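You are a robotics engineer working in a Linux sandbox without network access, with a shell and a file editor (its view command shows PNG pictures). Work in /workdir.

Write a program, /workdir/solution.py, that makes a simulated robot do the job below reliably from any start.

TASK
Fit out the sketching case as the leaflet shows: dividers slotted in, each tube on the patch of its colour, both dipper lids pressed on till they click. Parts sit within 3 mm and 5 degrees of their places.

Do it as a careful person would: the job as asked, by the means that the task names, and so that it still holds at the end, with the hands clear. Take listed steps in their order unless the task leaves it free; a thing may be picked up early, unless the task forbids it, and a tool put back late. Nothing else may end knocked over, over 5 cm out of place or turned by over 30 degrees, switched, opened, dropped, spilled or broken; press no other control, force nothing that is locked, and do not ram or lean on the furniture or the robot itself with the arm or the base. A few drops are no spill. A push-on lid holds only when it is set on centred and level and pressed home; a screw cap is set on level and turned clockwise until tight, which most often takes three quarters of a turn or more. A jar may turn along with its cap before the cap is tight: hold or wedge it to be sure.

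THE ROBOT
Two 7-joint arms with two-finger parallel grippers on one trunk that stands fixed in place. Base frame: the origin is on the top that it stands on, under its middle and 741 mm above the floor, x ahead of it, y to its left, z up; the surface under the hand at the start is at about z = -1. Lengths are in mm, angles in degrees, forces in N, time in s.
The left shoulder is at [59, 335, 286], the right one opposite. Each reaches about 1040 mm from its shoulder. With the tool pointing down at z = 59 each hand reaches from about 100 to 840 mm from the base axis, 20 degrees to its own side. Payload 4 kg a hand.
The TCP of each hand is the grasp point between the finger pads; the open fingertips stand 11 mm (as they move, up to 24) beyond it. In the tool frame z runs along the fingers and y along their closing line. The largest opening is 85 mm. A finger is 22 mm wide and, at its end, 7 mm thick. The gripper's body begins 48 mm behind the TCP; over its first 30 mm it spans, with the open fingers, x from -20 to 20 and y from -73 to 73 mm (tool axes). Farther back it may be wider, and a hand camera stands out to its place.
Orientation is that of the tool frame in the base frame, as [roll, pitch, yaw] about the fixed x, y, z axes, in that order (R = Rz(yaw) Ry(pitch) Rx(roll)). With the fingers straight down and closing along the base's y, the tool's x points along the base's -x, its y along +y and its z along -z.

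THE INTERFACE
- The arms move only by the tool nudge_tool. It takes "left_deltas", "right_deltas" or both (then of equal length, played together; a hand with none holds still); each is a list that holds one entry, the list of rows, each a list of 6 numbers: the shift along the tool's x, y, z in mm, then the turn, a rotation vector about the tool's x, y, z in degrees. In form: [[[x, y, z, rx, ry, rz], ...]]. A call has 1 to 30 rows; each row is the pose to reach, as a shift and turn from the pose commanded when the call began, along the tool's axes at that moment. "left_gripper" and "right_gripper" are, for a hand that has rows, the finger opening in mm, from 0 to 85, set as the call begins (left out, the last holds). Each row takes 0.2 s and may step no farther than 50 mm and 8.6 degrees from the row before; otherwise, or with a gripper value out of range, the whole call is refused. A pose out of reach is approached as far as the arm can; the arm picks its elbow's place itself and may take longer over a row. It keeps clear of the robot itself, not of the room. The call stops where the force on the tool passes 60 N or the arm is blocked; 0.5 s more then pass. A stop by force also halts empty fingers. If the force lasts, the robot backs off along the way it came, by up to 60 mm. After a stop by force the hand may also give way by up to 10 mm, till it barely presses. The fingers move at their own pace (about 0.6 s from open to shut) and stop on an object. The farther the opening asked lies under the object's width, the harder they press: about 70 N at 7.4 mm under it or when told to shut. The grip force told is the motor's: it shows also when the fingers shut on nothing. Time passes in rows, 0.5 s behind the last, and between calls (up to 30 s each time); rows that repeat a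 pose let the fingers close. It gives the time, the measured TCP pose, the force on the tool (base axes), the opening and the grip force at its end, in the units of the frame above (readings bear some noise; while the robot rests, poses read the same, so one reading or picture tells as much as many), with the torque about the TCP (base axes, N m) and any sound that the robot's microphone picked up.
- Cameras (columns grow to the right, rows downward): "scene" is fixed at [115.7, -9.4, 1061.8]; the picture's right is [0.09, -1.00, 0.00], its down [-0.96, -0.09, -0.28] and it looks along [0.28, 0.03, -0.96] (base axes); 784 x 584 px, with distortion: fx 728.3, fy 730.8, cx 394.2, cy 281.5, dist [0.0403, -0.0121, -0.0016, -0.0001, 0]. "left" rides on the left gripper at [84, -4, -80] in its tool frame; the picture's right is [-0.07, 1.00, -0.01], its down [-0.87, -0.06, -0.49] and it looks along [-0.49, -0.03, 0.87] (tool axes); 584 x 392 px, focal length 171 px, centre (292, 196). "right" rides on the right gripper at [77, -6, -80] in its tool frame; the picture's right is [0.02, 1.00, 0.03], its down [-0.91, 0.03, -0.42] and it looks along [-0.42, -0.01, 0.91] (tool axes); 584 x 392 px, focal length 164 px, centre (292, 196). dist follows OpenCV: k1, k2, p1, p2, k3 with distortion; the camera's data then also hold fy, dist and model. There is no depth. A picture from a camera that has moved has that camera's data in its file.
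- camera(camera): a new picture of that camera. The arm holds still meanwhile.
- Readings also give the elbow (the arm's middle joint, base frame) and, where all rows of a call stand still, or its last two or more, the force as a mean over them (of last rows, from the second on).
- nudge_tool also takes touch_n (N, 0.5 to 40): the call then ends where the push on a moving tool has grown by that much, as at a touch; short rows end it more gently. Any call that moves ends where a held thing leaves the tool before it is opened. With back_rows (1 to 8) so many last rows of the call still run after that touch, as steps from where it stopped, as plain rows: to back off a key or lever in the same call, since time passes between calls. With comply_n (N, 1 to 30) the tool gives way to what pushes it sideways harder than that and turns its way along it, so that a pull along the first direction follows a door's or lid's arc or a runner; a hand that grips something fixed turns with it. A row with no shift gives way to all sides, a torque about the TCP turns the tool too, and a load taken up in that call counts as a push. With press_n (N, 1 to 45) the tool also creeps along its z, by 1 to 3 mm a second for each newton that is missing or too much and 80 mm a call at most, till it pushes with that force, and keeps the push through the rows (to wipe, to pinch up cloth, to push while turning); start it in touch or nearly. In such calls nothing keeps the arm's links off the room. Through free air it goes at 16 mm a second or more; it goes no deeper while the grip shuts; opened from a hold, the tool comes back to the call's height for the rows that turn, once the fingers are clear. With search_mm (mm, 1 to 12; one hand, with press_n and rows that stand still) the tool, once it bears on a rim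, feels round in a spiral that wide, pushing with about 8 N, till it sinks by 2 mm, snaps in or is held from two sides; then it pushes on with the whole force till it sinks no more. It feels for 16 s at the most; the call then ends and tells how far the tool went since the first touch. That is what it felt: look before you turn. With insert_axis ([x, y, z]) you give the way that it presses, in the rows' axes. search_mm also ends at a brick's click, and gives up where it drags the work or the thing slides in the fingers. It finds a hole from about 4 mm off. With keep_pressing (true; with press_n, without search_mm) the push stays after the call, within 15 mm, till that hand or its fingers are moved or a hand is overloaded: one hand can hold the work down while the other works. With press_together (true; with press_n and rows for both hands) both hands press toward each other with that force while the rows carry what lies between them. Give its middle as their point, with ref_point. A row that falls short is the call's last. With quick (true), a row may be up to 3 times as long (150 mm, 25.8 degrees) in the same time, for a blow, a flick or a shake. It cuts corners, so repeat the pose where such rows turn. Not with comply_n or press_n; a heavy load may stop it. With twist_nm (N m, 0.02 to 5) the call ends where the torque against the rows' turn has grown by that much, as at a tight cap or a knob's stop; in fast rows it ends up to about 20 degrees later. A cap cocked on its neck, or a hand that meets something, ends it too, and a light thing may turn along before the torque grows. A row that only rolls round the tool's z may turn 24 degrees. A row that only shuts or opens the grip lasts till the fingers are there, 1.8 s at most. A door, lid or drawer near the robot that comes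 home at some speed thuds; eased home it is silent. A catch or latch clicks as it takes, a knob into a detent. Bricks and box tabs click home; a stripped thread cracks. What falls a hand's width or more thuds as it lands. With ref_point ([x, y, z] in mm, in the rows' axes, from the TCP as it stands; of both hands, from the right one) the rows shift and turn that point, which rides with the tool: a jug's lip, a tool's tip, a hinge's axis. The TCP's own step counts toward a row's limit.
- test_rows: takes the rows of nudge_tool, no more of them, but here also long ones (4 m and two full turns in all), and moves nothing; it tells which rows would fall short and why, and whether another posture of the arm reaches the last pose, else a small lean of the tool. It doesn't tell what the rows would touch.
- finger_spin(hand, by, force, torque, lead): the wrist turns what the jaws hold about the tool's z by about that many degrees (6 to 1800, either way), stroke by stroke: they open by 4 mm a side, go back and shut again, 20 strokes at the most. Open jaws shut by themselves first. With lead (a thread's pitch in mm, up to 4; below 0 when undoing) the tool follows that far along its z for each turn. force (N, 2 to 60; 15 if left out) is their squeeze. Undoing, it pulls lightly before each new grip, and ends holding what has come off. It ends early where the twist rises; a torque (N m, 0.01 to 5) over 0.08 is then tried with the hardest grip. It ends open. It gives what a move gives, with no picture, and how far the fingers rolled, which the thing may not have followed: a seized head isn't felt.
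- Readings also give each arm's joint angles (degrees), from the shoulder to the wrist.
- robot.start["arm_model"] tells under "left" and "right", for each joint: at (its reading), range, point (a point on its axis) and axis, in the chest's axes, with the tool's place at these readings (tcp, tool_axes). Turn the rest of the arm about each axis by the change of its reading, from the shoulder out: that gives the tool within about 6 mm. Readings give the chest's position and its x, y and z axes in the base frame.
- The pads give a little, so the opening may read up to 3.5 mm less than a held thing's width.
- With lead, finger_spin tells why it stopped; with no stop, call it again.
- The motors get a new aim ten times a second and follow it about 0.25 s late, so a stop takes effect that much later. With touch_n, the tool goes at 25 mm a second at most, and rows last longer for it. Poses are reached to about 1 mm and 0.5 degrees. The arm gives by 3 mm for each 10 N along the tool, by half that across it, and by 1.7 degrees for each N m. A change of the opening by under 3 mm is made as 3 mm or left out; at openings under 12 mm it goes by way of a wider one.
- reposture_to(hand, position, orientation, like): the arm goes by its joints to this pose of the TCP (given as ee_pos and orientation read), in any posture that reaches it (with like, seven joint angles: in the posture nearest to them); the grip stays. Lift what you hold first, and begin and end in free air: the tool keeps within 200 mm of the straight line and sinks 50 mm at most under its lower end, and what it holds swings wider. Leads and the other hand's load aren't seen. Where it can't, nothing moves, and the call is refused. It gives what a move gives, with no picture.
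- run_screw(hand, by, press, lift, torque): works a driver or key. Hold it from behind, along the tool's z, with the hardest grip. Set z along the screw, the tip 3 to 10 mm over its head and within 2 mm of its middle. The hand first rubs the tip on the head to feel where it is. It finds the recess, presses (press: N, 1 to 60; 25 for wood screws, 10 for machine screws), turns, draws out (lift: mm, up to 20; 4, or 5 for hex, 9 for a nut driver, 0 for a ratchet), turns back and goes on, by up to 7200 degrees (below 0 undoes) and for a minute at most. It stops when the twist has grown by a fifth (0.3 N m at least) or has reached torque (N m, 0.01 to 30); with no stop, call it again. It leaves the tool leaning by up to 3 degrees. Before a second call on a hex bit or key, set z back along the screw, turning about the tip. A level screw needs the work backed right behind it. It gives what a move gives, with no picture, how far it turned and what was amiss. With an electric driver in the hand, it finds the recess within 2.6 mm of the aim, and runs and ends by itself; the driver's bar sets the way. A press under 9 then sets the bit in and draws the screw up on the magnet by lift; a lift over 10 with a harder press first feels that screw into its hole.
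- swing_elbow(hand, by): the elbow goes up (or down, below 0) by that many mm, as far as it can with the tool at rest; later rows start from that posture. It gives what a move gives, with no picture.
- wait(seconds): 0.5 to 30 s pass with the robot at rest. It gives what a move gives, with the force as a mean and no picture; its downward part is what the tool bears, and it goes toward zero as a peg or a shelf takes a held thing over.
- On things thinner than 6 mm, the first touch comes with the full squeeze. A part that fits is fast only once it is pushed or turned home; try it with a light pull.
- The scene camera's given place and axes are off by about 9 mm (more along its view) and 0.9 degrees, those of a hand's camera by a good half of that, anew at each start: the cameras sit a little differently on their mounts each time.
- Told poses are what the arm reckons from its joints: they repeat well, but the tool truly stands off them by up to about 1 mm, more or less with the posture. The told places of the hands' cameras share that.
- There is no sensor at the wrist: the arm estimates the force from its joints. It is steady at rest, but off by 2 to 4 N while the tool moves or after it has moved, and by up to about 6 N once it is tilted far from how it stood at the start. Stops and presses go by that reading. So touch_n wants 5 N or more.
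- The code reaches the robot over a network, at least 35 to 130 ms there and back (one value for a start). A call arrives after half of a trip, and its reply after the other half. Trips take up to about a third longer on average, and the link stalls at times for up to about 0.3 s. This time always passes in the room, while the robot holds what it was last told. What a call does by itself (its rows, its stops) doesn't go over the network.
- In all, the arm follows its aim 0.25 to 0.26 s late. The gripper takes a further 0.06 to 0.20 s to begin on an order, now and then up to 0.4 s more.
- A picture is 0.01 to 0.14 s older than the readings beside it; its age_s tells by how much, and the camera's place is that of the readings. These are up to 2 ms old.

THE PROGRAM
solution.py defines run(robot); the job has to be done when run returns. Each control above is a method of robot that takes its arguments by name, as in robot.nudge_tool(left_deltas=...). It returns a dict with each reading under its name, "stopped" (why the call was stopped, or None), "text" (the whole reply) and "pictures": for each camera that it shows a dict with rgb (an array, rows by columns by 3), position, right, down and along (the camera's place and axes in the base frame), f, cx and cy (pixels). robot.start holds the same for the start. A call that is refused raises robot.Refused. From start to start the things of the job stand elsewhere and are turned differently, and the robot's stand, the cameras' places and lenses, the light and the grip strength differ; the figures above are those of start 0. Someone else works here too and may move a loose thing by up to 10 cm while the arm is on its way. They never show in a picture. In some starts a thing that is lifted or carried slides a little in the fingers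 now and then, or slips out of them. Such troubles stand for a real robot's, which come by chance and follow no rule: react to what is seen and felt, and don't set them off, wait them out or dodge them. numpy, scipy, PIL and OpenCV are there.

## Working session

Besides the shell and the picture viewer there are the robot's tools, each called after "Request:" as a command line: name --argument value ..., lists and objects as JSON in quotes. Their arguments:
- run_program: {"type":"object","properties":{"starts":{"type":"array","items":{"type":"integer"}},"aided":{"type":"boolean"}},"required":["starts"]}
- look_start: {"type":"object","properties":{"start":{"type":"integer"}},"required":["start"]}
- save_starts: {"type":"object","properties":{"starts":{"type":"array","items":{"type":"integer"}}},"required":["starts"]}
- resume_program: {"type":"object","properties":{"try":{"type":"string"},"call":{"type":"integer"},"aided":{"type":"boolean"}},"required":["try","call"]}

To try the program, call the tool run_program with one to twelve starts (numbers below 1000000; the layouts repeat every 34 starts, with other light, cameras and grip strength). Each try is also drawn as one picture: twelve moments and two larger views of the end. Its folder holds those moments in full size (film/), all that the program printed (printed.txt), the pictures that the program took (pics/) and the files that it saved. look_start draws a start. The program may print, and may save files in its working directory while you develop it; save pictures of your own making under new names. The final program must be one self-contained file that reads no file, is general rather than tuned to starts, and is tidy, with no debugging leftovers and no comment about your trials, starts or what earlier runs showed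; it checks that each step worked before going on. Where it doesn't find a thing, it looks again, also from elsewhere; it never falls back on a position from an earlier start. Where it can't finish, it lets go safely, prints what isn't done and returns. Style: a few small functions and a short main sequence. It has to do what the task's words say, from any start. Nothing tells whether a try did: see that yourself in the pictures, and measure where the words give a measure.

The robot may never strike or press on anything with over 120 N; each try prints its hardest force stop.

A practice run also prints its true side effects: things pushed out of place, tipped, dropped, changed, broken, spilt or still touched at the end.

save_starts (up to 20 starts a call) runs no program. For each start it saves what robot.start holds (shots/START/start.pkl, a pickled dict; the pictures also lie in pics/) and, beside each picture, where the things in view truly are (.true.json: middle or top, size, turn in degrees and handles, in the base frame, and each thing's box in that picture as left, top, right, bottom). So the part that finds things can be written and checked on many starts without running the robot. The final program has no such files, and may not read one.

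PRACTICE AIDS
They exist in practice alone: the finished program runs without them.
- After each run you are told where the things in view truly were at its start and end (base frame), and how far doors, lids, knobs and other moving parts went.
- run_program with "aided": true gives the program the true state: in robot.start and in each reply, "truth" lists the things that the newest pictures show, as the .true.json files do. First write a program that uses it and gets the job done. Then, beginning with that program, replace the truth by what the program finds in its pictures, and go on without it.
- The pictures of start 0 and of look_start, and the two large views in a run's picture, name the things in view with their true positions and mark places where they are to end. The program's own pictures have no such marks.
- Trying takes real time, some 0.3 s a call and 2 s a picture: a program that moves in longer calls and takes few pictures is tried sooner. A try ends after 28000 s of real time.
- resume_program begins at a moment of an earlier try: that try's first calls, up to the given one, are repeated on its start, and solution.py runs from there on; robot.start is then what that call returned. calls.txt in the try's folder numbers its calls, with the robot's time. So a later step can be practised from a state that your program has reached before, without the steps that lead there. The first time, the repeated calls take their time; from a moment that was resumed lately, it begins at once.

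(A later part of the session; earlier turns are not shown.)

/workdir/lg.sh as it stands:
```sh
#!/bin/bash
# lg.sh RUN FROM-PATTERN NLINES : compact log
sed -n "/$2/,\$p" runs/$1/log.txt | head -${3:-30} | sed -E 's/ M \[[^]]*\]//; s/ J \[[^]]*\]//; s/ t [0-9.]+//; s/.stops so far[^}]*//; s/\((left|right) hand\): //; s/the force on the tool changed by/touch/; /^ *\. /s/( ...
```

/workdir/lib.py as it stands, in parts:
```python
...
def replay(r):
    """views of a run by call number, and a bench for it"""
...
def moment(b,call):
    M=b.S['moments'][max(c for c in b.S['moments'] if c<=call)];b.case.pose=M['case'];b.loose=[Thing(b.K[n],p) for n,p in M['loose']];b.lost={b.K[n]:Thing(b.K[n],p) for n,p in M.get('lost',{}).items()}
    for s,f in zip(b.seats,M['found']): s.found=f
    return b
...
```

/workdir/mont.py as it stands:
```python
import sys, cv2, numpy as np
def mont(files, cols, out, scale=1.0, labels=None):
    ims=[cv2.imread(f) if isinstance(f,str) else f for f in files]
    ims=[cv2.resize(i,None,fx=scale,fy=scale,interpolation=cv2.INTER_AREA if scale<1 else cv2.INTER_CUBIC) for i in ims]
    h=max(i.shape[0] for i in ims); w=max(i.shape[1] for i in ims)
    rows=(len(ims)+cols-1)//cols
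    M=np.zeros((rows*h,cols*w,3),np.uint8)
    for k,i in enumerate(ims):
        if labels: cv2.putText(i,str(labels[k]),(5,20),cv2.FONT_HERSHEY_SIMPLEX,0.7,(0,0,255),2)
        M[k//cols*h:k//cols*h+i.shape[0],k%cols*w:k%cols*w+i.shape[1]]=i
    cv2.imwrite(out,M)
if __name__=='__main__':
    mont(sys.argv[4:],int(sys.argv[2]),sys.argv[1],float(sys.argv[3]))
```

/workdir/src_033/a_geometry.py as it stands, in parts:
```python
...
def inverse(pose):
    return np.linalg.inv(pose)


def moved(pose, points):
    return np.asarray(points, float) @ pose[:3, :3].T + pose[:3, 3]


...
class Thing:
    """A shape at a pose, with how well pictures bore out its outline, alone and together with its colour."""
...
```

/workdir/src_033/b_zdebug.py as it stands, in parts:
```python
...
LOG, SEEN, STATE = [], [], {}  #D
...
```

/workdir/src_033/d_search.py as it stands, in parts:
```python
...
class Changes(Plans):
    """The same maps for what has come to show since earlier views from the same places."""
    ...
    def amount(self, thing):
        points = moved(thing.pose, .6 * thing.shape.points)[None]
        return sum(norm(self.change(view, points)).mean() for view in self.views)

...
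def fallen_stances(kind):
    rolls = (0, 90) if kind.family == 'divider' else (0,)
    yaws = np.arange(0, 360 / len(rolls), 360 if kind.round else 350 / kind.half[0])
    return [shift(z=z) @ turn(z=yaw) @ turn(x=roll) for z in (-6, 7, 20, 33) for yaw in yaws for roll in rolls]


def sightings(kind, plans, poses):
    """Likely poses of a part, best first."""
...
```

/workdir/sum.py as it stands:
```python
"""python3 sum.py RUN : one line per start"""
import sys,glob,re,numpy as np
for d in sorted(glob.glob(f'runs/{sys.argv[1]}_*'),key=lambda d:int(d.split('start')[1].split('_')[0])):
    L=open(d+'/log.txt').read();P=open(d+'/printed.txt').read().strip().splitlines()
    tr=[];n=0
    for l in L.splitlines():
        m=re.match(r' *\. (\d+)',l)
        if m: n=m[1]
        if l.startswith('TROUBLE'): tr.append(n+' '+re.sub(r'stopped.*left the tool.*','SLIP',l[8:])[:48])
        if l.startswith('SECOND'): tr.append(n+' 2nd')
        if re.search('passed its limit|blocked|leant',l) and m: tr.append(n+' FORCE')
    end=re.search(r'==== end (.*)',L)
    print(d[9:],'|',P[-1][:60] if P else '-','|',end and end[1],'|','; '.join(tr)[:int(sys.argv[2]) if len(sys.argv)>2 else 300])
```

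Request:
run_program --starts '[108,136,143,152,153,154,158,161,163,165,166,169]' --aided true

```text
start 108: the program ran to its end; ended at 1491 s after 870 calls; force stops 0; side effects: none; picture: runs/034_start108/film.png
truly, at the start (base frame, mm): long divider middle [505.0, 152.0, 23.0], turned 174.0 degrees; long divider middle [509.0, 197.0, 20.0], turned 178.0 degrees; short divider middle [513.0, 231.0, 23.0], turned 174.0 degrees; short divider middle [517.0, 272.0, 23.0], turned -6.0 degrees; short divider middle [522.0, 312.0, 23.0], turned 174.0 degrees; short divider middle [526.0, 352.0, 23.0], turned -6.0 degrees; yellow gouache tube middle [574.0, -341.0, 16.0], turned 21.0 degrees; red gouache tube middle [388.0, -346.0, 16.0], turned 154.0 degrees; blue gouache tube middle [256.0, -328.0, 16.0], turned 174.0 degrees; green gouache tube middle [343.0, -319.0, 16.0], turned -26.0 degrees; white gouache tube middle [482.0, -385.0, 16.0], turned 166.0 degrees; water dipper middle [239.0, -5.0, 15.0], turned -35.0 degrees; travel brush middle [363.0, 295.0, 18.0], turned 84.0 degrees; water dipper middle [282.0, -247.0, 20.0], turned 70.0 degrees; travel brush middle [312.0, 300.0, 18.0], turned 84.0 degrees; round sponge middle [202.0, -369.0, 12.0]
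truly, at the end (base frame, mm): long divider middle [458.0, -22.0, 21.0], turned 84.0 degrees; long divider middle [402.0, -16.0, 21.0], turned -96.0 degrees; short divider middle [475.0, -106.0, 21.0], turned -6.0 degrees; short divider middle [480.0, -51.0, 21.0], turned -6.0 degrees; short divider middle [486.0, 3.0, 21.0], turned -6.0 degrees; short divider middle [491.0, 57.0, 21.0], turned -6.0 degrees; yellow gouache tube middle [524.0, 81.0, 22.0], turned -95.0 degrees; red gouache tube middle [520.0, 27.0, 22.0], turned -97.0 degrees; blue gouache tube middle [513.0, -29.0, 22.0], turned -94.0 degrees; green gouache tube middle [508.0, -82.0, 22.0], turned -96.0 degrees; white gouache tube middle [501.0, -136.0, 22.0], turned -95.0 degrees; water dipper middle [437.0, 35.0, 26.0], turned -28.0 degrees; travel brush middle [382.0, -14.0, 30.0], turned -96.0 degrees; water dipper middle [442.0, 90.0, 26.0], turned 67.0 degrees; travel brush middle [361.0, -13.0, 30.0], turned -96.0 degrees; round sponge middle [429.0, -20.0, 23.0]
The case is fitted out.

start 136: the program ran to its end; ended at 1478 s after 909 calls; force stops 0; side effects: none; picture: runs/034_start136/film.png
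truly, at the start (base frame, mm): long divider middle [443.0, 167.0, 27.0], turned 171.0 degrees; long divider middle [451.0, 210.0, 30.0], turned 174.0 degrees; short divider middle [440.0, 247.0, 30.0], turned 168.0 degrees; short divider middle [458.0, 289.0, 30.0], turned -6.0 degrees; short divider middle [462.0, 328.0, 30.0], turned 174.0 degrees; short divider middle [466.0, 367.0, 30.0], turned 174.0 degrees; yellow gouache tube middle [287.0, -294.0, 23.0], turned 1.0 degrees; red gouache tube middle [422.0, -315.0, 23.0], turned 171.0 degrees; blue gouache tube middle [341.0, -329.0, 23.0], turned -169.0 degrees; green gouache tube middle [513.0, -319.0, 23.0], turned -27.0 degrees; white gouache tube middle [177.0, -333.0, 23.0], turned -176.0 degrees; water dipper middle [254.0, -205.0, 27.0], turned -156.0 degrees; travel brush middle [309.0, 310.0, 25.0], turned 84.0 degrees; water dipper middle [563.0, -317.0, 15.0], turned -168.0 degrees; travel brush middle [260.0, 315.0, 25.0], turned 84.0 degrees; round sponge middle [478.0, -249.0, 24.0]
truly, at the end (base frame, mm): long divider middle [403.0, 5.0, 28.0], turned 84.0 degrees; long divider middle [349.0, 11.0, 28.0], turned 84.0 degrees; short divider middle [419.0, -76.0, 28.0], turned -5.0 degrees; short divider middle [425.0, -23.0, 28.0], turned -6.0 degrees; short divider middle [430.0, 29.0, 28.0], turned -6.0 degrees; short divider middle [435.0, 81.0, 28.0], turned -5.0 degrees; yellow gouache tube middle [467.0, 104.0, 29.0], turned -96.0 degrees; red gouache tube middle [461.0, 51.0, 29.0], turned -94.0 degrees; blue gouache tube middle [456.0, 0.0, 29.0], turned -94.0 degrees; green gouache tube middle [452.0, -54.0, 29.0], turned -95.0 degrees; white gouache tube middle [446.0, -106.0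, 29.0], turned -93.0 degrees; water dipper middle [386.0, 112.0, 32.0], turned -149.0 degrees; travel brush middle [330.0, 11.0, 36.0], turned -96.0 degrees; water dipper middle [380.0, 61.0, 32.0], turned -167.0 degrees; travel brush middle [309.0, 13.0, 36.0], turned -96.0 degrees; round sponge middle [376.0, 8.0, 30.0]
The case is fitted out.

start 143: the program ran to its end; ended at 1279 s after 779 calls; force stops 0; side effects: none; picture: runs/034_start143/film.png
truly, at the start (base frame, mm): long divider middle [522.0, 193.0, 26.0], turned -4.0 degrees; long divider middle [525.0, 229.0, 26.0], turned 176.0 degrees; short divider middle [527.0, 269.0, 26.0], turned -4.0 degrees; short divider middle [522.0, 308.0, 26.0], turned 176.0 degrees; short divider middle [533.0, 347.0, 26.0], turned -4.0 degrees; short divider middle [536.0, 386.0, 26.0], turned 176.0 degrees; yellow gouache tube middle [362.0, -306.0, 19.0], turned 164.0 degrees; red gouache tube middle [608.0, -387.0, 8.0], turned -73.0 degrees; blue gouache tube middle [246.0, -318.0, 14.0], turned -30.0 degrees; green gouache tube middle [422.0, -254.0, 19.0], turned -4.0 degrees; white gouache tube middle [533.0, -302.0, 19.0], turned -111.0 degrees; water dipper middle [472.0, -160.0, 22.0], turned 36.0 degrees; travel brush middle [382.0, 325.0, 20.0], turned 86.0 degrees; water dipper middle [310.0, -205.0, 22.0], turned 114.0 degrees; travel brush middle [332.0, 328.0, 21.0], turned -94.0 degrees; round sponge middle [520.0, -227.0, 20.0]
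truly, at the end (base frame, mm): long divider middle [483.0, 24.0, 24.0], turned -94.0 degrees; long divider middle [430.0, 28.0, 24.0], turned -94.0 degrees; short divider middle [502.0, -55.0, 24.0], turned -4.0 degrees; short divider middle [505.0, -4.0, 24.0], turned -4.0 degrees; short divider middle [509.0, 48.0, 24.0], turned -4.0 degrees; short divider middle [513.0, 100.0, 24.0], turned -4.0 degrees; yellow gouache tube middle [543.0, 125.0, 25.0], turned -95.0 degrees; red gouache tube middle [539.0, 72.0, 25.0], turned -92.0 degrees; blue gouache tube middle [537.0, 22.0, 25.0], turned -95.0 degrees; green gouache tube middle [533.0, -32.0, 25.0], turned -94.0 degrees; white gouache tube middle [530.0, -85.0, 25.0], turned -92.0 degrees; water dipper middle [463.0, 130.0, 28.0], turned 84.0 degrees; travel brush middle [410.0, 28.0, 32.0], turned -94.0 degrees; water dipper middle [461.0, 79.0, 28.0], turned 131.0 degrees; travel brush middle [389.0, 31.0, 32.0], turned -94.0 degrees; round sponge middle [456.0, 26.0, 26.0]
The case is fitted out.

start 152: the program ran to its end; ended at 1289 s after 779 calls; force stops 0; side effects: none; picture: runs/034_start152/film.png
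truly, at the start (base frame, mm): long divider middle [485.0, 125.0, 21.0], turned -6.0 degrees; long divider middle [489.0, 161.0, 21.0], turned 174.0 degrees; short divider middle [493.0, 201.0, 21.0], turned -6.0 degrees; short divider middle [497.0, 240.0, 21.0], turned -6.0 degrees; short divider middle [502.0, 279.0, 21.0], turned -6.0 degrees; short divider middle [506.0, 318.0, 21.0], turned 174.0 degrees; yellow gouache tube middle [243.0, -314.0, 14.0], turned -169.0 degrees; red gouache tube middle [444.0, -361.0, 14.0], turned -162.0 degrees; blue gouache tube middle [209.0, -23.0, 3.0], turned -155.0 degrees; green gouache tube middle [544.0, -395.0, 14.0], turned 139.0 degrees; white gouache tube middle [389.0, -345.0, 14.0], turned 0.0 degrees; water dipper middle [506.0, -276.0, 18.0], turned -179.0 degrees; travel brush middle [348.0, 263.0, 16.0], turned 84.0 degrees; water dipper middle [266.0, -401.0, 18.0], turned 173.0 degrees; travel brush middle [299.0, 268.0, 16.0], turned 84.0 degrees; round sponge middle [305.0, -339.0, 15.0]
truly, at the end (base frame, mm): long divider middle [439.0, -44.0, 19.0], turned -96.0 degrees; long divider middle [385.0, -38.0, 19.0], turned 84.0 degrees; short divider middle [454.0, -125.0, 19.0], turned -6.0 degrees; short divider middle [460.0, -73.0, 19.0], turned -6.0 degrees; short divider middle [465.0, -21.0, 19.0], turned -6.0 degrees; short divider middle [471.0, 32.0, 19.0], turned -7.0 degrees; yellow gouache tube middle [504.0, 53.0, 20.0], turned -94.0 degrees; red gouache tube middle [498.0, 4.0, 20.0], turned -96.0 degrees; blue gouache tube middle [491.0, -51.0, 20.0], turned -95.0 degrees; green gouache tube middle [486.0, -102.0, 20.0], turned -97.0 degrees; white gouache tube middle [481.0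, -154.0, 20.0], turned -97.0 degrees; water dipper middle [423.0, 64.0, 24.0], turned -135.0 degrees; travel brush middle [366.0, -37.0, 27.0], turned -96.0 degrees; water dipper middle [418.0, 10.0, 24.0], turned 127.0 degrees; travel brush middle [345.0, -34.0, 27.0], turned -96.0 degrees; round sponge middle [411.0, -41.0, 21.0]
The case is fitted out.

start 153: the program ran to its end; ended at 1363 s after 792 calls; force stops 0; side effects: none; picture: runs/034_start153/film.png
truly, at the start (base frame, mm): long divider middle [460.0, 189.0, 22.0], turned 1.0 degrees; long divider middle [460.0, 224.0, 22.0], turned 1.0 degrees; short divider middle [459.0, 263.0, 22.0], turned -179.0 degrees; short divider middle [459.0, 301.0, 22.0], turned -179.0 degrees; short divider middle [458.0, 339.0, 22.0], turned 1.0 degrees; short divider middle [447.0, 377.0, 22.0], turned -180.0 degrees; yellow gouache tube middle [437.0, -290.0, 15.0], turned 4.0 degrees; red gouache tube middle [611.0, -275.0, 13.0], turned 136.0 degrees; blue gouache tube middle [232.0, -307.0, 9.0], turned 52.0 degrees; green gouache tube middle [496.0, -283.0, 15.0], turned 156.0 degrees; white gouache tube middle [329.0, -315.0, 15.0], turned 157.0 degrees; water dipper middle [474.0, -202.0, 18.0], turned -173.0 degrees; travel brush middle [313.0, 306.0, 16.0], turned 91.0 degrees; water dipper middle [387.0, -208.0, 18.0], turned 55.0 degrees; travel brush middle [264.0, 305.0, 17.0], turned -89.0 degrees; round sponge middle [228.0, -95.0, 10.0]
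truly, at the end (base frame, mm): long divider middle [436.0, 21.0, 20.0], turned -89.0 degrees; long divider middle [384.0, 21.0, 20.0], turned 91.0 degrees; short divider middle [461.0, -55.0, 20.0], turned 1.0 degrees; short divider middle [460.0, -4.0, 20.0], turned 1.0 degrees; short divider middle [460.0, 47.0, 20.0], turned 1.0 degrees; short divider middle [459.0, 98.0, 20.0], turned 1.0 degrees; yellow gouache tube middle [487.0, 125.0, 21.0], turned -90.0 degrees; red gouache tube middle [489.0, 74.0, 21.0], turned -89.0 degrees; blue gouache tube middle [489.0, 21.0, 21.0], turned -89.0 degrees; green gouache tube middle [490.0, -28.0, 21.0], turned -89.0 degrees; white gouache tube middle [490.0, -81.0, 21.0], turned -88.0 degrees; water dipper middle [408.0, 122.0, 24.0], turned -126.0 degrees; travel brush middle [365.0, 20.0, 27.0], turned -89.0 degrees; water dipper middle [409.0, 73.0, 24.0], turned 54.0 degrees; travel brush middle [345.0, 20.0, 27.0], turned -89.0 degrees; round sponge middle [410.0, 21.0, 22.0]
The case is fitted out.

start 154: the program ran to its end; ended at 1503 s after 903 calls; force stops 0; side effects: none; picture: runs/034_start154/film.png
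truly, at the start (base frame, mm): long divider middle [474.0, 193.0, 26.0], turned 178.0 degrees; long divider middle [476.0, 230.0, 26.0], turned 178.0 degrees; short divider middle [478.0, 270.0, 26.0], turned -2.0 degrees; short divider middle [479.0, 310.0, 26.0], turned 178.0 degrees; short divider middle [481.0, 350.0, 26.0], turned -2.0 degrees; short divider middle [483.0, 390.0, 26.0], turned 178.0 degrees; yellow gouache tube middle [502.0, -263.0, 19.0], turned 36.0 degrees; red gouache tube middle [616.0, -276.0, 13.0], turned 33.0 degrees; blue gouache tube middle [205.0, -262.0, 15.0], turned -87.0 degrees; green gouache tube middle [413.0, -290.0, 19.0], turned -87.0 degrees; white gouache tube middle [336.0, -344.0, 19.0], turned 12.0 degrees; water dipper middle [564.0, -356.0, 23.0], turned 64.0 degrees; travel brush middle [327.0, 324.0, 21.0], turned 88.0 degrees; water dipper middle [282.0, -180.0, 23.0], turned 104.0 degrees; travel brush middle [277.0, 326.0, 21.0], turned -92.0 degrees; round sponge middle [471.0, -176.0, 20.0]
truly, at the end (base frame, mm): long divider middle [438.0, 20.0, 24.0], turned 88.0 degrees; long divider middle [384.0, 22.0, 24.0], turned 88.0 degrees; short divider middle [460.0, -61.0, 24.0], turned -2.0 degrees; short divider middle [462.0, -8.0, 24.0], turned -3.0 degrees; short divider middle [464.0, 45.0, 24.0], turned -2.0 degrees; short divider middle [467.0, 98.0, 24.0], turned -2.0 degrees; yellow gouache tube middle [497.0, 123.0, 25.0], turned -92.0 degrees; red gouache tube middle [497.0, 70.0, 25.0], turned -94.0 degrees; blue gouache tube middle [492.0, 18.0, 25.0], turned -94.0 degrees; green gouache tube middle [492.0, -34.0, 25.0], turned -93.0 degrees; white gouache tube middle [489.0, -89.0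, 25.0], turned -91.0 degrees; water dipper middle [413.0, 74.0, 28.0], turned 46.0 degrees; travel brush middle [365.0, 22.0, 32.0], turned -92.0 degrees; water dipper middle [415.0, 128.0, 28.0], turned 117.0 degrees; travel brush middle [343.0, 24.0, 32.0], turned -92.0 degrees; round sponge middle [410.0, 20.0, 26.0]
The case is fitted out.

start 158: the program ran to its end; ended at 1211 s after 780 calls; force stops 0; side effects: none; picture: runs/034_start158/film.png
truly, at the start (base frame, mm): long divider middle [467.0, 215.0, 23.0], turned -179.0 degrees; long divider middle [467.0, 250.0, 23.0], turned -179.0 degrees; short divider middle [466.0, 288.0, 23.0], turned 1.0 degrees; short divider middle [465.0, 326.0, 23.0], turned 1.0 degrees; short divider middle [464.0, 364.0, 23.0], turned 1.0 degrees; short divider middle [463.0, 402.0, 23.0], turned -179.0 degrees; yellow gouache tube middle [235.0, -169.0, 5.0], turned -169.0 degrees; red gouache tube middle [632.0, -311.0, 5.0], turned -10.0 degrees; blue gouache tube middle [251.0, -324.0, 14.0], turned -51.0 degrees; green gouache tube middle [228.0, -62.0, 7.0], turned 158.0 degrees; white gouache tube middle [355.0, -282.0, 16.0], turned -106.0 degrees; water dipper middle [469.0, -239.0, 19.0], turned -49.0 degrees; travel brush middle [320.0, 330.0, 17.0], turned 91.0 degrees; water dipper middle [548.0, -129.0, 19.0], turned -34.0 degrees; travel brush middle [272.0, 329.0, 17.0], turned 91.0 degrees; round sponge middle [505.0, -187.0, 17.0]
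truly, at the end (base frame, mm): long divider middle [444.0, 48.0, 21.0], turned -89.0 degrees; long divider middle [392.0, 47.0, 21.0], turned 91.0 degrees; short divider middle [469.0, -28.0, 21.0], turned 1.0 degrees; short divider middle [468.0, 23.0, 21.0], turned 1.0 degrees; short divider middle [467.0, 74.0, 21.0], turned 1.0 degrees; short divider middle [466.0, 124.0, 21.0], turned 1.0 degrees; yellow gouache tube middle [494.0, 149.0, 22.0], turned -87.0 degrees; red gouache tube middle [495.0, 101.0, 22.0], turned -90.0 degrees; blue gouache tube middle [496.0, 49.0, 22.0], turned -90.0 degrees; green gouache tube middle [497.0, -3.0, 22.0], turned -87.0 degrees; white gouache tube middle [498.0, -54.0, 22.0], turned -86.0 degrees; water dipper middle [417.0, 98.0, 25.0], turned -37.0 degrees; travel brush middle [374.0, 45.0, 28.0], turned -89.0 degrees; water dipper middle [416.0, 149.0, 25.0], turned 9.0 degrees; travel brush middle [353.0, 45.0, 28.0], turned -89.0 degrees; round sponge middle [418.0, 47.0, 23.0]
The case is fitted out.

start 161: the program ran to its end; ended at 1427 s after 762 calls; force stops 0; side effects: none; picture: runs/034_start161/film.png
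truly, at the start (base frame, mm): long divider middle [505.0, 207.0, 29.0], turned -178.0 degrees; long divider middle [504.0, 244.0, 29.0], turned -178.0 degrees; short divider middle [502.0, 284.0, 29.0], turned -178.0 degrees; short divider middle [500.0, 323.0, 29.0], turned -178.0 degrees; short divider middle [499.0, 362.0, 29.0], turned 2.0 degrees; short divider middle [497.0, 402.0, 29.0], turned -178.0 degrees; yellow gouache tube middle [555.0, -270.0, 22.0], turned 131.0 degrees; red gouache tube middle [649.0, -281.0, 22.0], turned 22.0 degrees; blue gouache tube middle [266.0, -318.0, 12.0], turned 155.0 degrees; green gouache tube middle [462.0, -299.0, 22.0], turned -179.0 degrees; white gouache tube middle [412.0, -293.0, 22.0], turned -8.0 degrees; water dipper middle [259.0, 11.0, 14.0], turned -72.0 degrees; travel brush middle [349.0, 323.0, 24.0], turned 92.0 degrees; water dipper middle [589.0, -152.0, 26.0], turned 41.0 degrees; travel brush middle [300.0, 321.0, 24.0], turned 92.0 degrees; round sponge middle [496.0, -164.0, 23.0]
truly, at the end (base frame, mm): long divider middle [484.0, 33.0, 27.0], turned 92.0 degrees; long divider middle [430.0, 31.0, 27.0], turned -88.0 degrees; short divider middle [511.0, -45.0, 27.0], turned 3.0 degrees; short divider middle [510.0, 8.0, 27.0], turned 2.0 degrees; short divider middle [508.0, 60.0, 27.0], turned 2.0 degrees; short divider middle [505.0, 113.0, 27.0], turned 3.0 degrees; yellow gouache tube middle [534.0, 140.0, 28.0], turned -90.0 degrees; red gouache tube middle [536.0, 88.0, 28.0], turned -87.0 degrees; blue gouache tube middle [538.0, 34.0, 28.0], turned -89.0 degrees; green gouache tube middle [541.0, -19.0, 28.0], turned -87.0 degrees; white gouache tube middle [543.0, -71.0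, 28.0], turned -86.0 degrees; water dipper middle [453.0, 138.0, 32.0], turned -71.0 degrees; travel brush middle [349.0, 323.0, 24.0], turned 92.0 degrees; water dipper middle [455.0, 33.0, 36.0], turned 59.0 degrees; travel brush middle [300.0, 321.0, 24.0], turned 92.0 degrees; round sponge middle [496.0, -164.0, 23.0]
Cannot go on: given up
Not done: dipper, lid, lid, soap, tape, sponge, brush, brush

start 163: the program ran to its end; ended at 1262 s after 846 calls; force stops 0; side effects: none; picture: runs/034_start163/film.png
truly, at the start (base frame, mm): long divider middle [526.0, 131.0, 22.0], turned 175.0 degrees; long divider middle [528.0, 166.0, 22.0], turned 175.0 degrees; short divider middle [532.0, 204.0, 22.0], turned -5.0 degrees; short divider middle [535.0, 242.0, 22.0], turned -5.0 degrees; short divider middle [538.0, 280.0, 22.0], turned -5.0 degrees; short divider middle [541.0, 318.0, 22.0], turned 175.0 degrees; yellow gouache tube middle [279.0, -362.0, 15.0], turned 50.0 degrees; red gouache tube middle [646.0, -390.0, 4.0], turned -8.0 degrees; blue gouache tube middle [422.0, -365.0, 15.0], turned -67.0 degrees; green gouache tube middle [509.0, -366.0, 15.0], turned 140.0 degrees; white gouache tube middle [355.0, -282.0, 15.0], turned 107.0 degrees; water dipper middle [522.0, -273.0, 19.0], turned 138.0 degrees; travel brush middle [390.0, 260.0, 17.0], turned 85.0 degrees; water dipper middle [595.0, -353.0, 19.0], turned -174.0 degrees; travel brush middle [342.0, 264.0, 17.0], turned -95.0 degrees; round sponge middle [638.0, -129.0, 16.0]
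truly, at the end (base frame, mm): long divider middle [486.0, -33.0, 20.0], turned 86.0 degrees; long divider middle [434.0, -29.0, 20.0], turned 85.0 degrees; short divider middle [504.0, -111.0, 20.0], turned -4.0 degrees; short divider middle [507.0, -60.0, 20.0], turned -5.0 degrees; short divider middle [511.0, -10.0, 20.0], turned -5.0 degrees; short divider middle [515.0, 41.0, 20.0], turned -5.0 degrees; yellow gouache tube middle [545.0, 63.0, 21.0], turned -97.0 degrees; red gouache tube middle [542.0, 13.0, 21.0], turned -95.0 degrees; blue gouache tube middle [538.0, -37.0, 21.0], turned -94.0 degrees; green gouache tube middle [534.0, -87.0, 21.0], turned -95.0 degrees; white gouache tube middle [530.0, -139.0, 21.0], turned -93.0 degrees; water dipper middle [468.0, 70.0, 24.0], turned -161.0 degrees; travel brush middle [415.0, -28.0, 28.0], turned -95.0 degrees; water dipper middle [465.0, 20.0, 24.0], turned -159.0 degrees; travel brush middle [395.0, -27.0, 28.0], turned -95.0 degrees; round sponge middle [460.0, -31.0, 22.0]
The case is fitted out.

start 165: the program ran to its end; ended at 1303 s after 810 calls; force stops 0; side effects: none; picture: runs/034_start165/film.png
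truly, at the start (base frame, mm): long divider middle [525.0, 138.0, 29.0], turned 174.0 degrees; long divider middle [529.0, 175.0, 29.0], turned 174.0 degrees; short divider middle [533.0, 216.0, 29.0], turned 174.0 degrees; short divider middle [537.0, 256.0, 29.0], turned 174.0 degrees; short divider middle [541.0, 296.0, 29.0], turned 174.0 degrees; short divider middle [545.0, 337.0, 29.0], turned 174.0 degrees; yellow gouache tube middle [512.0, -374.0, 22.0], turned -9.0 degrees; red gouache tube middle [437.0, -363.0, 22.0], turned -132.0 degrees; blue gouache tube middle [282.0, -335.0, 22.0], turned 166.0 degrees; green gouache tube middle [356.0, -327.0, 22.0], turned 131.0 degrees; white gouache tube middle [611.0, -369.0, 22.0], turned 62.0 degrees; water dipper middle [281.0, -21.0, 26.0], turned -141.0 degrees; travel brush middle [384.0, 279.0, 24.0], turned -96.0 degrees; water dipper middle [301.0, 52.0, 26.0], turned 106.0 degrees; travel brush middle [333.0, 284.0, 23.0], turned 84.0 degrees; round sponge middle [280.0, -148.0, 23.0]
truly, at the end (base frame, mm): long divider middle [479.0, -35.0, 27.0], turned -96.0 degrees; long divider middle [424.0, -30.0, 27.0], turned -96.0 degrees; short divider middle [496.0, -118.0, 27.0], turned -6.0 degrees; short divider middle [501.0, -64.0, 27.0], turned -6.0 degrees; short divider middle [506.0, -11.0, 27.0], turned -6.0 degrees; short divider middle [512.0, 43.0, 27.0], turned -5.0 degrees; yellow gouache tube middle [544.0, 65.0, 28.0], turned -94.0 degrees; red gouache tube middle [541.0, 14.0, 28.0], turned -96.0 degrees; blue gouache tube middle [534.0, -40.0, 28.0], turned -95.0 degrees; green gouache tube middle [529.0, -92.0, 28.0], turned -95.0 degrees; white gouache tube middle [523.0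, -148.0, 28.0], turned -94.0 degrees; water dipper middle [456.0, 21.0, 31.0], turned -139.0 degrees; travel brush middle [404.0, -26.0, 35.0], turned -96.0 degrees; water dipper middle [463.0, 74.0, 31.0], turned 76.0 degrees; travel brush middle [383.0, -26.0, 35.0], turned -96.0 degrees; round sponge middle [451.0, -33.0, 29.0]
The case is fitted out.

start 166: the program ran to its end; ended at 1617 s after 977 calls; force stops 0; side effects: none; picture: runs/034_start166/film.png
truly, at the start (base frame, mm): long divider middle [530.0, 188.0, 22.0], turned 177.0 degrees; long divider middle [532.0, 224.0, 22.0], turned 177.0 degrees; short divider middle [535.0, 264.0, 22.0], turned -3.0 degrees; short divider middle [537.0, 302.0, 22.0], turned 177.0 degrees; short divider middle [539.0, 341.0, 22.0], turned -3.0 degrees; short divider middle [542.0, 380.0, 22.0], turned -3.0 degrees; yellow gouache tube middle [255.0, -311.0, 4.0], turned -18.0 degrees; red gouache tube middle [623.0, -329.0, 15.0], turned -91.0 degrees; blue gouache tube middle [536.0, -308.0, 15.0], turned 132.0 degrees; green gouache tube middle [305.0, -324.0, 15.0], turned 144.0 degrees; white gouache tube middle [388.0, -302.0, 15.0], turned -8.0 degrees; water dipper middle [445.0, -250.0, 18.0], turned 171.0 degrees; travel brush middle [389.0, 318.0, 16.0], turned 87.0 degrees; water dipper middle [607.0, -181.0, 18.0], turned -30.0 degrees; travel brush middle [340.0, 321.0, 16.0], turned 87.0 degrees; round sponge middle [302.0, 18.0, 16.0]
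truly, at the end (base frame, mm): long divider middle [493.0, 20.0, 20.0], turned -93.0 degrees; long divider middle [439.0, 23.0, 20.0], turned -93.0 degrees; short divider middle [512.0, -60.0, 20.0], turned -3.0 degrees; short divider middle [516.0, -8.0, 20.0], turned -4.0 degrees; short divider middle [518.0, 45.0, 20.0], turned -3.0 degrees; short divider middle [521.0, 96.0, 20.0], turned -4.0 degrees; yellow gouache tube middle [552.0, 120.0, 21.0], turned -94.0 degrees; red gouache tube middle [548.0, 68.0, 21.0], turned -93.0 degrees; blue gouache tube middle [546.0, 17.0, 21.0], turned -93.0 degrees; green gouache tube middle [543.0, -37.0, 21.0], turned -94.0 degrees; white gouache tube middle [541.0, -89.0, 21.0], turned -93.0 degrees; water dipper middle [469.0, 74.0, 24.0], turned 49.0 degrees; travel brush middle [421.0, 24.0, 28.0], turned -93.0 degrees; water dipper middle [472.0, 127.0, 24.0], turned 16.0 degrees; travel brush middle [400.0, 25.0, 28.0], turned -93.0 degrees; round sponge middle [465.0, 20.0, 22.0]
The case is fitted out.

start 169: the program ran to its end; ended at 1297 s after 784 calls; force stops 0; side effects: none; picture: runs/034_start169/film.png
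truly, at the start (base frame, mm): long divider middle [422.0, 256.0, 27.0], turned -174.0 degrees; long divider middle [418.0, 293.0, 27.0], turned -174.0 degrees; short divider middle [413.0, 334.0, 27.0], turned 6.0 degrees; short divider middle [409.0, 374.0, 27.0], turned 6.0 degrees; short divider middle [404.0, 414.0, 27.0], turned -174.0 degrees; short divider middle [400.0, 454.0, 27.0], turned 6.0 degrees; yellow gouache tube middle [442.0, -257.0, 21.0], turned 32.0 degrees; red gouache tube middle [661.0, -281.0, 11.0], turned 77.0 degrees; blue gouache tube middle [409.0, -335.0, 9.0], turned -77.0 degrees; green gouache tube middle [353.0, -252.0, 21.0], turned 176.0 degrees; white gouache tube middle [511.0, -260.0, 21.0], turned 62.0 degrees; water dipper middle [228.0, 38.0, 24.0], turned -26.0 degrees; travel brush middle [255.0, 364.0, 22.0], turned 96.0 degrees; water dipper middle [577.0, -67.0, 24.0], turned -77.0 degrees; travel brush middle [204.0, 358.0, 22.0], turned 96.0 degrees; round sponge middle [456.0, -122.0, 22.0]
truly, at the end (base frame, mm): long divider middle [413.0, 78.0, 26.0], turned -84.0 degrees; long divider middle [359.0, 72.0, 26.0], turned -84.0 degrees; short divider middle [447.0, 1.0, 26.0], turned 6.0 degrees; short divider middle [441.0, 54.0, 26.0], turned 6.0 degrees; short divider middle [434.0, 108.0, 26.0], turned 7.0 degrees; short divider middle [429.0, 161.0, 26.0], turned 6.0 degrees; yellow gouache tube middle [457.0, 191.0, 26.0], turned -82.0 degrees; red gouache tube middle [462.0, 137.0, 26.0], turned -84.0 degrees; blue gouache tube middle [468.0, 84.0, 26.0], turned -83.0 degrees; green gouache tube middle [473.0, 33.0, 26.0], turned -84.0 degrees; white gouache tube middle [480.0, -24.0, 26.0],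 turned -84.0 degrees; water dipper middle [373.0, 182.0, 30.0], turned -27.0 degrees; travel brush middle [339.0, 70.0, 34.0], turned -84.0 degrees; water dipper middle [379.0, 128.0, 30.0], turned -76.0 degrees; travel brush middle [318.0, 67.0, 34.0], turned -84.0 degrees; round sponge middle [386.0, 76.0, 27.0]
The case is fitted out.
```

```bash
cd /workdir; python3 sum.py 034 260; grep -n "====\|TROUBLE" runs/034_start161/log.txt | tail -22 | cut -c1-150
```

```text
start108 | The case is fitted out. | call 870 cpu 294.11 MB 327 | 145 short divider SLIP; 200 short divider SLIP; 369 green tube SLIP
start136 | The case is fitted out. | call 909 cpu 262.26 MB 323 | 147 short divider SLIP; 233 2nd; 300 2nd; 741 tape it is not in the fingers
start143 | The case is fitted out. | call 779 cpu 193.73 MB 328 | 261 2nd
start152 | The case is fitted out. | call 779 cpu 213.05 MB 325 | 
start153 | The case is fitted out. | call 792 cpu 243.33 MB 331 | 259 white tube it is not in the fingers; 515 2nd; 689 2nd
start154 | The case is fitted out. | call 903 cpu 276.14 MB 329 | 245 2nd; 283 2nd; 510 yellow tube SLIP
start158 | The case is fitted out. | call 780 cpu 207.76 MB 328 | 
start161 | Not done: dipper, lid, lid, soap, tape, sponge, brush, brush | None | 388 2nd; 492 dipper SLIP; 680 dipper it is nowhere to be seen; 762 dipper it is nowhere to be seen
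start163 | The case is fitted out. | call 846 cpu 212.83 MB 324 | 
start165 | The case is fitted out. | call 810 cpu 249.75 MB 327 | 157 short divider SLIP; 663 tape SLIP
start166 | The case is fitted out. | call 977 cpu 379.12 MB 327 | 290 2nd; 552 dipper it is no longer there; 604 dipper SLIP
start169 | The case is fitted out. | call 784 cpu 256.98 MB 332 | 
130:==== long divider call 71 cpu 99.57 MB 329
174:==== long divider call 99 cpu 101.47 MB 329
218:==== short divider call 127 cpu 103.43 MB 329
264:==== short divider call 157 cpu 105.05 MB 329
308:==== short divider call 185 cpu 106.42 MB 329
351:==== short divider call 212 cpu 107.79 MB 329
394:==== white tube call 239 cpu 109.44 MB 329
493:==== green tube call 313 cpu 113.28 MB 329
556:==== blue tube call 357 cpu 117.4 MB 329
618:==== red tube call 398 cpu 125.13 MB 329
664:==== yellow tube call 428 cpu 128.43 MB 329
729:==== dipper call 474 cpu 133.14 MB 329
753:TROUBLE dipper stopped (right hand): the held thing left the tool; the commanded pose is now the measured one
757:==== retry call 493 cpu 138.01 MB 329
890:==== dipper call 597 cpu 205.46 MB 329
986:TROUBLE dipper it is nowhere to be seen
987:==== retry call 680 cpu 276.6 MB 329
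1082:TROUBLE dipper it is nowhere to be seen
1083:==== retry call 762 cpu 337.83 MB 329
```

View /workdir/runs/034_start161/film.png

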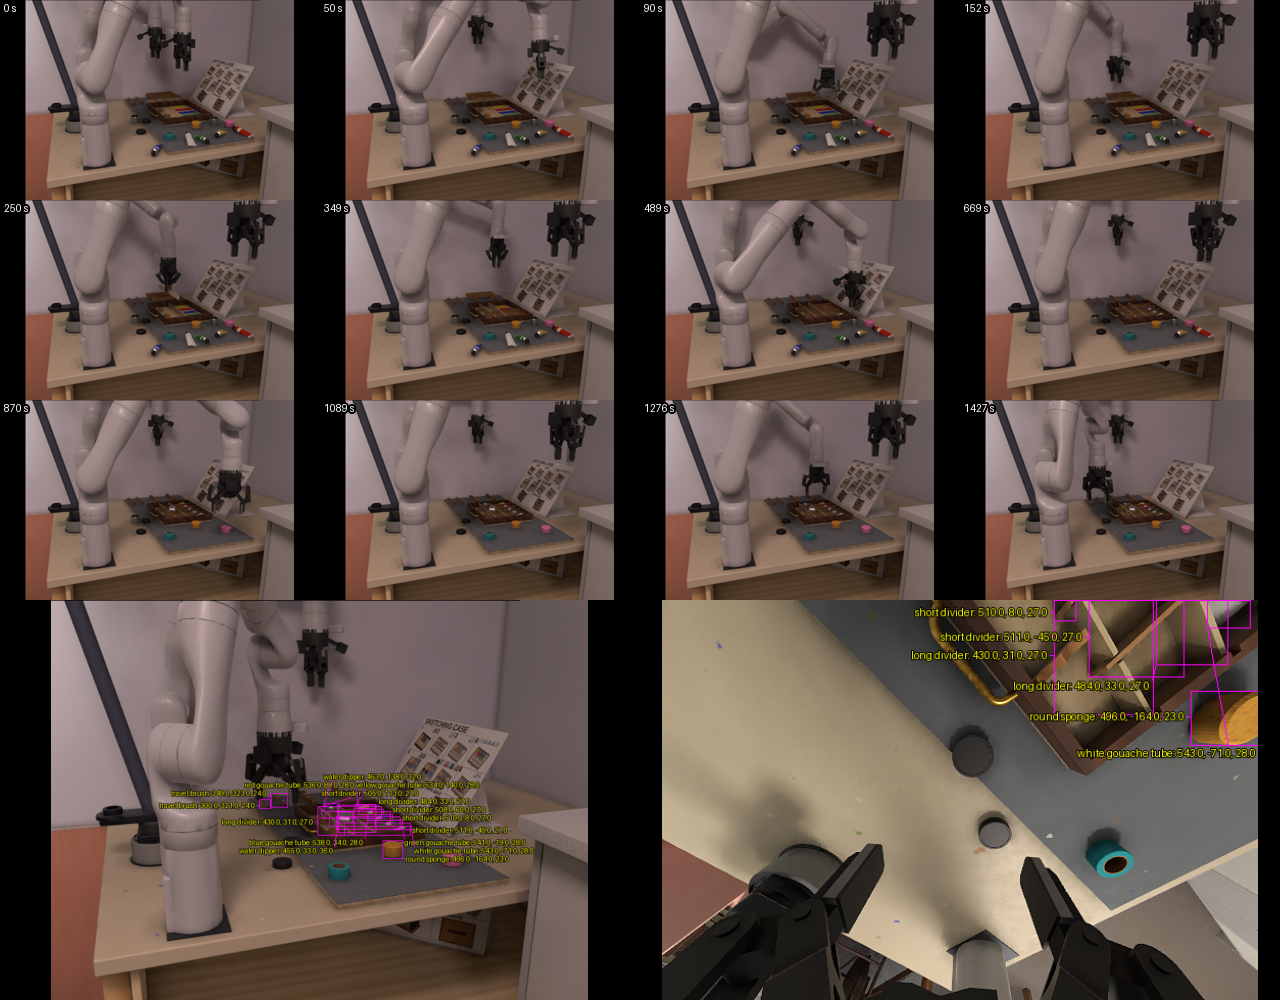

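```bash
cd /workdir && ./lg.sh 034_start161 "==== dipper call 474" 260 190 | grep -v picture | awk '!/^ \. /||NR<24' | head -80; sed -n '/^def tumbled/,$p' src/d_search.py; sed -n '/^def fallen_stances/,/^def [a-z_]*(/p;/^class Changes/,/^def [a-z_]*(/p;/^def sightings/,/^def [a-z_]*(/p' src/d_search.py
```

```text
==== dipper call 474 cpu 133.14 MB 329
 . 475 l [ -0.0 314.7 340.3] az 0.1 [-0. 0.1] F [ 0.8 0.1 -1.2] w 12.9 0.0  
plan right 4.96 56.44 tilt 0.14
 . 478 r [ 0.0 -499.9 339.7] az 0.1 [-0.2 -0. ] F [ 0.5 1.9 -0.5] w 56.7 0.1  
 . 479 r [ 95.1 -265.6 101.3] az 29.8 [-0. -0.] F [-0.2 -0.1 -0.7] w 56.7 0.2  
 . 481 r [ 30.0 -152.5 101.4] az 29.8 [-0.0 -0.1] F [ 1. 0.5 -0.3] w 56.7 0.0  
 . 483 r [ 97.1 -190.2 91.2] az 30.2 [-0.0 -0.0] F [-0.7 -0.4 -0.5] w 56.7 0.1  
seen dipper [ 97.1 -189.1 10. ] yaw 0.0 tilt [ 0.1 -0. ] support 0.67 moved [-0.2 0.44 -0.45 0.13 0.12 0. ] [0.67 0.65] last 0.68 3
 . 485 r [ 97.1 -189.2 71.0] az 29.7 [0.0 0.2] F [-1.1 1. -0.4] w 56.7 0.1  
 . 486 r [ 97.4 -188.5 36.0] az 30.2 [-0.1 -0.1] F [-0.9 0.3 1.6] w 56.7 0.2  
 . 487 r [ 97.4 -188.6 35.8] az 30.2 [ 0.4 -0.3] F [-0.5 2.4 -1.7] w 39.9 19.5  
gripped dipper -0.54 19.5
 . 488 r [ 97.4 -188.6 50.6] az 30.2 [ 0.4 -0.4] F [ 1.4 0.3 -2.5] w 39.9 19.7  
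 . 489 r [ 97.7 -188.1 94.9] az 30.2 [0.1 0.1 ] F [-0.3 0.4 -1.1] w 39.9 19.6  
hold [-0.19 -0.27 -0.05 0.22 -0.38 -0. ] 0.84 slid [-0.16 -0.28 -0.15 0.2 -0.32 -0.03] 0.86 w -0.54 19.6
truehold dipper [1.26 0.55 0.16] tilt 1 0.48
 . 491 r [ -26.4 -185.6 94.2] az 74.8 [0.7 0.0] F [ 0.3 0.2 -2. ] w 39.9 19.5  
 . 492 r [-3.0 6.0 96.4] az 75.6 [1.2 0.3] F [-2.1 3. -1.1] w 36.0 0.1 stopped the held thing left the tool; the commanded pose is now the measured one 
TROUBLE dipper stopped the held thing left the tool; the commanded pose is now the measured one
hold [-0.76 -0.23 -0.12 0.06 -0.18 -0. ] 0.07 slid [-6.23 -0.02 -0.86 -0.02 23.48 -0.07] 0.16 w -4.44 0.1
truehold dipper [-11.92 -21.75 50.62] tilt 90 0.47
==== retry call 493 cpu 138.01 MB 329
 . 494 r [ -0.3 -500.3 340.0] az 0.2 [ 0.2 -0.1] F [-1.6 0.5 0.1] w 36.0 0.1  
changes [83.]
examined [ 149.5 -250.5 33. ] [499, 501, 503, 505] dipper [ 142.1 -255.8 35.4] yaw -90.3 tilt [ 0.4 73.1] support 0.20 true [-180. 250. -15.] tilt 90
amount 139.97
examined [ 154. -229.5 7. ] [508, 510, 512, 514] dipper [ 149.1 -233.6 15.9] yaw -95.2 tilt [ 9.4 87. ] support 0.00 true [-186. 227. 4.] tilt 90
amount 294.32
examined [ 98.5 -303. 33. ] [517, 519, 521, 523] dipper [ 101. -310.3 61.4] yaw -161.1 tilt [51.8 -0.4] support 0.17 true [-142. 306. -41.] tilt 90
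amount 286.3
examined [ 97.13 -189.05 10. ] [526, 528, 530, 532] dipper [ 91.5 -184.6 8.1] yaw 132.9 tilt [-65.6 70.4] support 0.04 true [-127. 181. 12.] tilt 90
amount 82.9
 not dipper [ 133.7 -431. 0.5] yaw -5.6 tilt [-38.3 12.1] support 0.13
 not dipper [155.7 13.8 -1. ] yaw 0.1 tilt [-11.9 -0.7] support 0.00
 not dipper [-142.1 -67.8 -0.4] yaw -0.1 tilt [-16.4 0.1] support 0.00
plan right 4.53 56.44 tilt 0.33
seen dipper [-225.6 -14. -1.5] yaw -0.0 tilt [-0.1 -0.1] support 0.57 moved [-0.39 -0.75 -0.1 0.11 0.19 0. ] [0.57 0.57] last 0.68 3
gripped dipper 0.06 24.7
hold [-0.44 -0.46 -0.26 -0.09 -0.42 0. ] 0.82 slid [-0.15 -0.45 -0.89 -0.08 -0.15 0.02] 0.9 w 0.06 24.9
truehold dipper [1.32 0.3 0.89] tilt 0 0.41
case [-1.32 -0.3 -0.92 -0.01 -0. -0.33] support 0.58
hold [ 0.55 -0.09 0.17 -0. 0.01 -0. ] 0.67 slid [ 0.59 -0.08 0.12 -0.02 0.03 0.03] 0.67 w 0.06 24.5
truehold dipper [ 0.62 0.82 -0.27] tilt 0 0.22
case [-0.07 0.18 0.12 -0. -0. -0.01] support 0.55
hold [-0.13 -0.11 -0.04 -0.01 -0.23 0. ] 0.68 slid [-0.07 -0.11 -0.09 -0. -0.31 0. ] 0.69 w 0.06 25.4
truehold dipper [1.13 1.27 0.4 ] tilt 1 0.29
down dipper [-0.6 -0.47 3.42 -0.03 0.01 0.34] short -0.54
case [ 0.23 -0.19 -0.07 -0.01 -0.01 -0.02] support 0.4
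case elsewhere [ 0.23 -0.2 -0.07 -0.01 -0.01 -0.02] support 0.4
SEAT dipper [-0.4 1.18 1.47 -0.03 0.18 0. ] support 0.67 empty 0.0
trueseat dipper [1.08 1.52 0.86] yaw 17.06 tilt 0
==== dipper call 597 cpu 205.46 MB 329
changes [219.]
examined [-23. 106.5 20. ] [603, 605, 607, 609] dipper [-29.3 109.9 12.4] yaw 27.1 tilt [-136.4 112.7] support 0.00 true [ 4. -4. 3.] tilt 0
amount 99.36
examined [-33.5 85.5 -6. ] [612, 614, 616, 618] dipper [-21.9 88.2 18.2] yaw -179.7 tilt [-90. -0.5] support 0.00 true [-4. 18. -2.] tilt 0
amount 142.81
examined [-225.5 -13.5 -6. ] [622, 624, 626, 628] dipper [-217.5 -15.7 -11.5] yaw 95.7 tilt [ 0. 63.2] support 0.00 true [189. 25. 31.] tilt 90
amount 183.66
examined [-225.57 -14.03 -1.47] [631, 633, 635, 637] dipper [-218.2 -30. -3.9] yaw -82.8 tilt [ 0.6 52.6] support 0.13 true [189. 39. 24.] tilt 90
amount 142.08
 not dipper [-145.9 -67.2 7.2] yaw 0.8 tilt [-16.9 -1.6] support 0.14
 not dipper [ 85.5 -432.5 -1.6] yaw -3.1 tilt [-38.6 5.8] support 0.13
 not dipper [-145.4 290.8 10.4] yaw 0.0 tilt [-0. -0.1] support 0.08
TROUBLE dipper it is nowhere to be seen
==== retry call 680 cpu 276.6 MB 329
def tumbled(kind, pose, views, others):
    """The likeliest poses of a part that lies anyhow, near a pose."""
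    parts = []
    for *jitter, spin, pitch, roll in np.random.default_rng(0).uniform(-1, 1, (500, 6)):
        place = pose[:3, 3] + np.multiply(jitter, [6, 8, 16])
        yaw = heading(pose[:, 0]) + 180 * (spin if kind.round else spin > 0)
        attitude = turn(z=yaw) @ turn(y=pitch * abs(pitch) * 1800 / kind.half[0] * (not kind.round)) @ turn(x=180 * roll)
        parts.append(Thing(kind, shift(*place) @ attitude))
    for reaches, blockers, keep in (((8, 5), (), 50), ((6, 4, 3, 2), others, 3)):
        parts = [fit_among(kind, part.pose, views, reaches, blockers) for part in parts]
        parts = sorted(parts, key=lambda part: -part.support)[:keep]
    return [part.pose for part in parts]


class Changes(Plans):
    """The same maps for what has come to show since earlier views from the same places."""
    NEARNESS = 0, 5e-6

    def __init__(self, earlier, views, frame, extent):
        super().__init__(views, frame, extent)
        self.earlier = {view: (old, view.rgb.mean((0, 1)) / old.rgb.mean((0, 1))) for view, old in zip(views, earlier)}

    def change(self, view, points):
        old, gain = self.earlier[view]
        return view.shows(points) - gain * old.shows(points)

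    def amount(self, thing):
        points = moved(thing.pose, .6 * thing.shape.points)[None]
        return sum(norm(self.change(view, points)).mean() for view in self.views)

    def maps(self, view, points, colours):
        change, rgb = self.change(view, points), view.shows(points)
        return edge_field(change, 10) + [ramp(norm(change), 8, 30) * (.5 + .5 * likeness(rgb, colour)) for colour in colours]


def correlate(maps, filters):
def fallen_stances(kind):
    rolls = (0, 90) if kind.family == 'divider' else (0,)
    yaws = np.arange(0, 360 / len(rolls), 360 if kind.round else 350 / kind.half[0])
    return [shift(z=z) @ turn(z=yaw) @ turn(x=roll) for z in (-6, 7, 20, 33) for yaw in yaws for roll in rolls]


def sightings(kind, plans, poses):
def sightings(kind, plans, poses):
    """Likely poses of a part, best first."""
    colours = sorted({colour for colour in kind.colours if colour})
    best = which = 0
    for index, pose in enumerate(poses):
        top = moved(pose, kind.corners)[:, 2].max()
        maps = plans.at(top if kind.round or kind.family == 'divider' else pose[2, 3], colours)
        score = correlate(maps, templates(kind, colours, pose))
        best, which = np.maximum(score, best), np.where(score > best, index, which)
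    while best.max() > .12:
        peak = np.unravel_index(best.argmax(), best.shape)
        pose = shift(*plans.points[peak]) @ poses[which[peak]]
        STATE['score'] = best[peak]  #D
        yield plans.frame @ pose
        offsets = (plans.points - plans.points[peak]) @ pose[:3, :3]
        best[(abs(offsets) < .6 * kind.half + 8).all(2)] = 0


def nearest_views(views, point, count=6):
```

```bash
cd /workdir && cat > t78.py <<'E'
from lib import *
b=moment(replay('034_start161'),493);K=b.K['dipper']
A=[b.V[476],b.V[477]];B=[b.V[495],b.V[496]]
step=Changes(A,B,b.board,(380,450))
for p in itertools.islice(sightings(K,step,fallen_stances(K)),14): print(moved(inverse(b.board),p[:3,3]).round(),'%.2f'%STATE['score'],'amount %.0f'%step.amount(Thing(K,p)))
ims=[np.hstack([v.rgb[:,:,::-1] for v in vs]) for vs in (A,B)]
cv2.imwrite('v/s.png',np.vstack(ims).clip(0,255).astype(np.uint8))
E
python3 t78.py
```

```text
[ 150. -251.   33.] 1.65 amount 174
[ 154. -230.    7.] 1.52 amount 288
[  99. -303.   33.] 1.34 amount 266
[-26.   2.  20.] 1.33 amount 228
[ 103. -281.   -6.] 1.08 amount 248
[  97. -212.   -6.] 1.07 amount 102
[ 144. -272.   33.] 1.05 amount 76
[ 149. -209.   -6.] 1.03 amount 198
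[  95. -239.   33.] 1.02 amount 150
[ 115. -183.   -6.] 0.96 amount 115
[-34. -20.  -6.] 0.95 amount 117
[ 118. -222.    7.] 0.93 amount 89
[-17.  26.  33.] 0.91 amount 76
[ 116. -243.   33.] 0.87 amount 102
```

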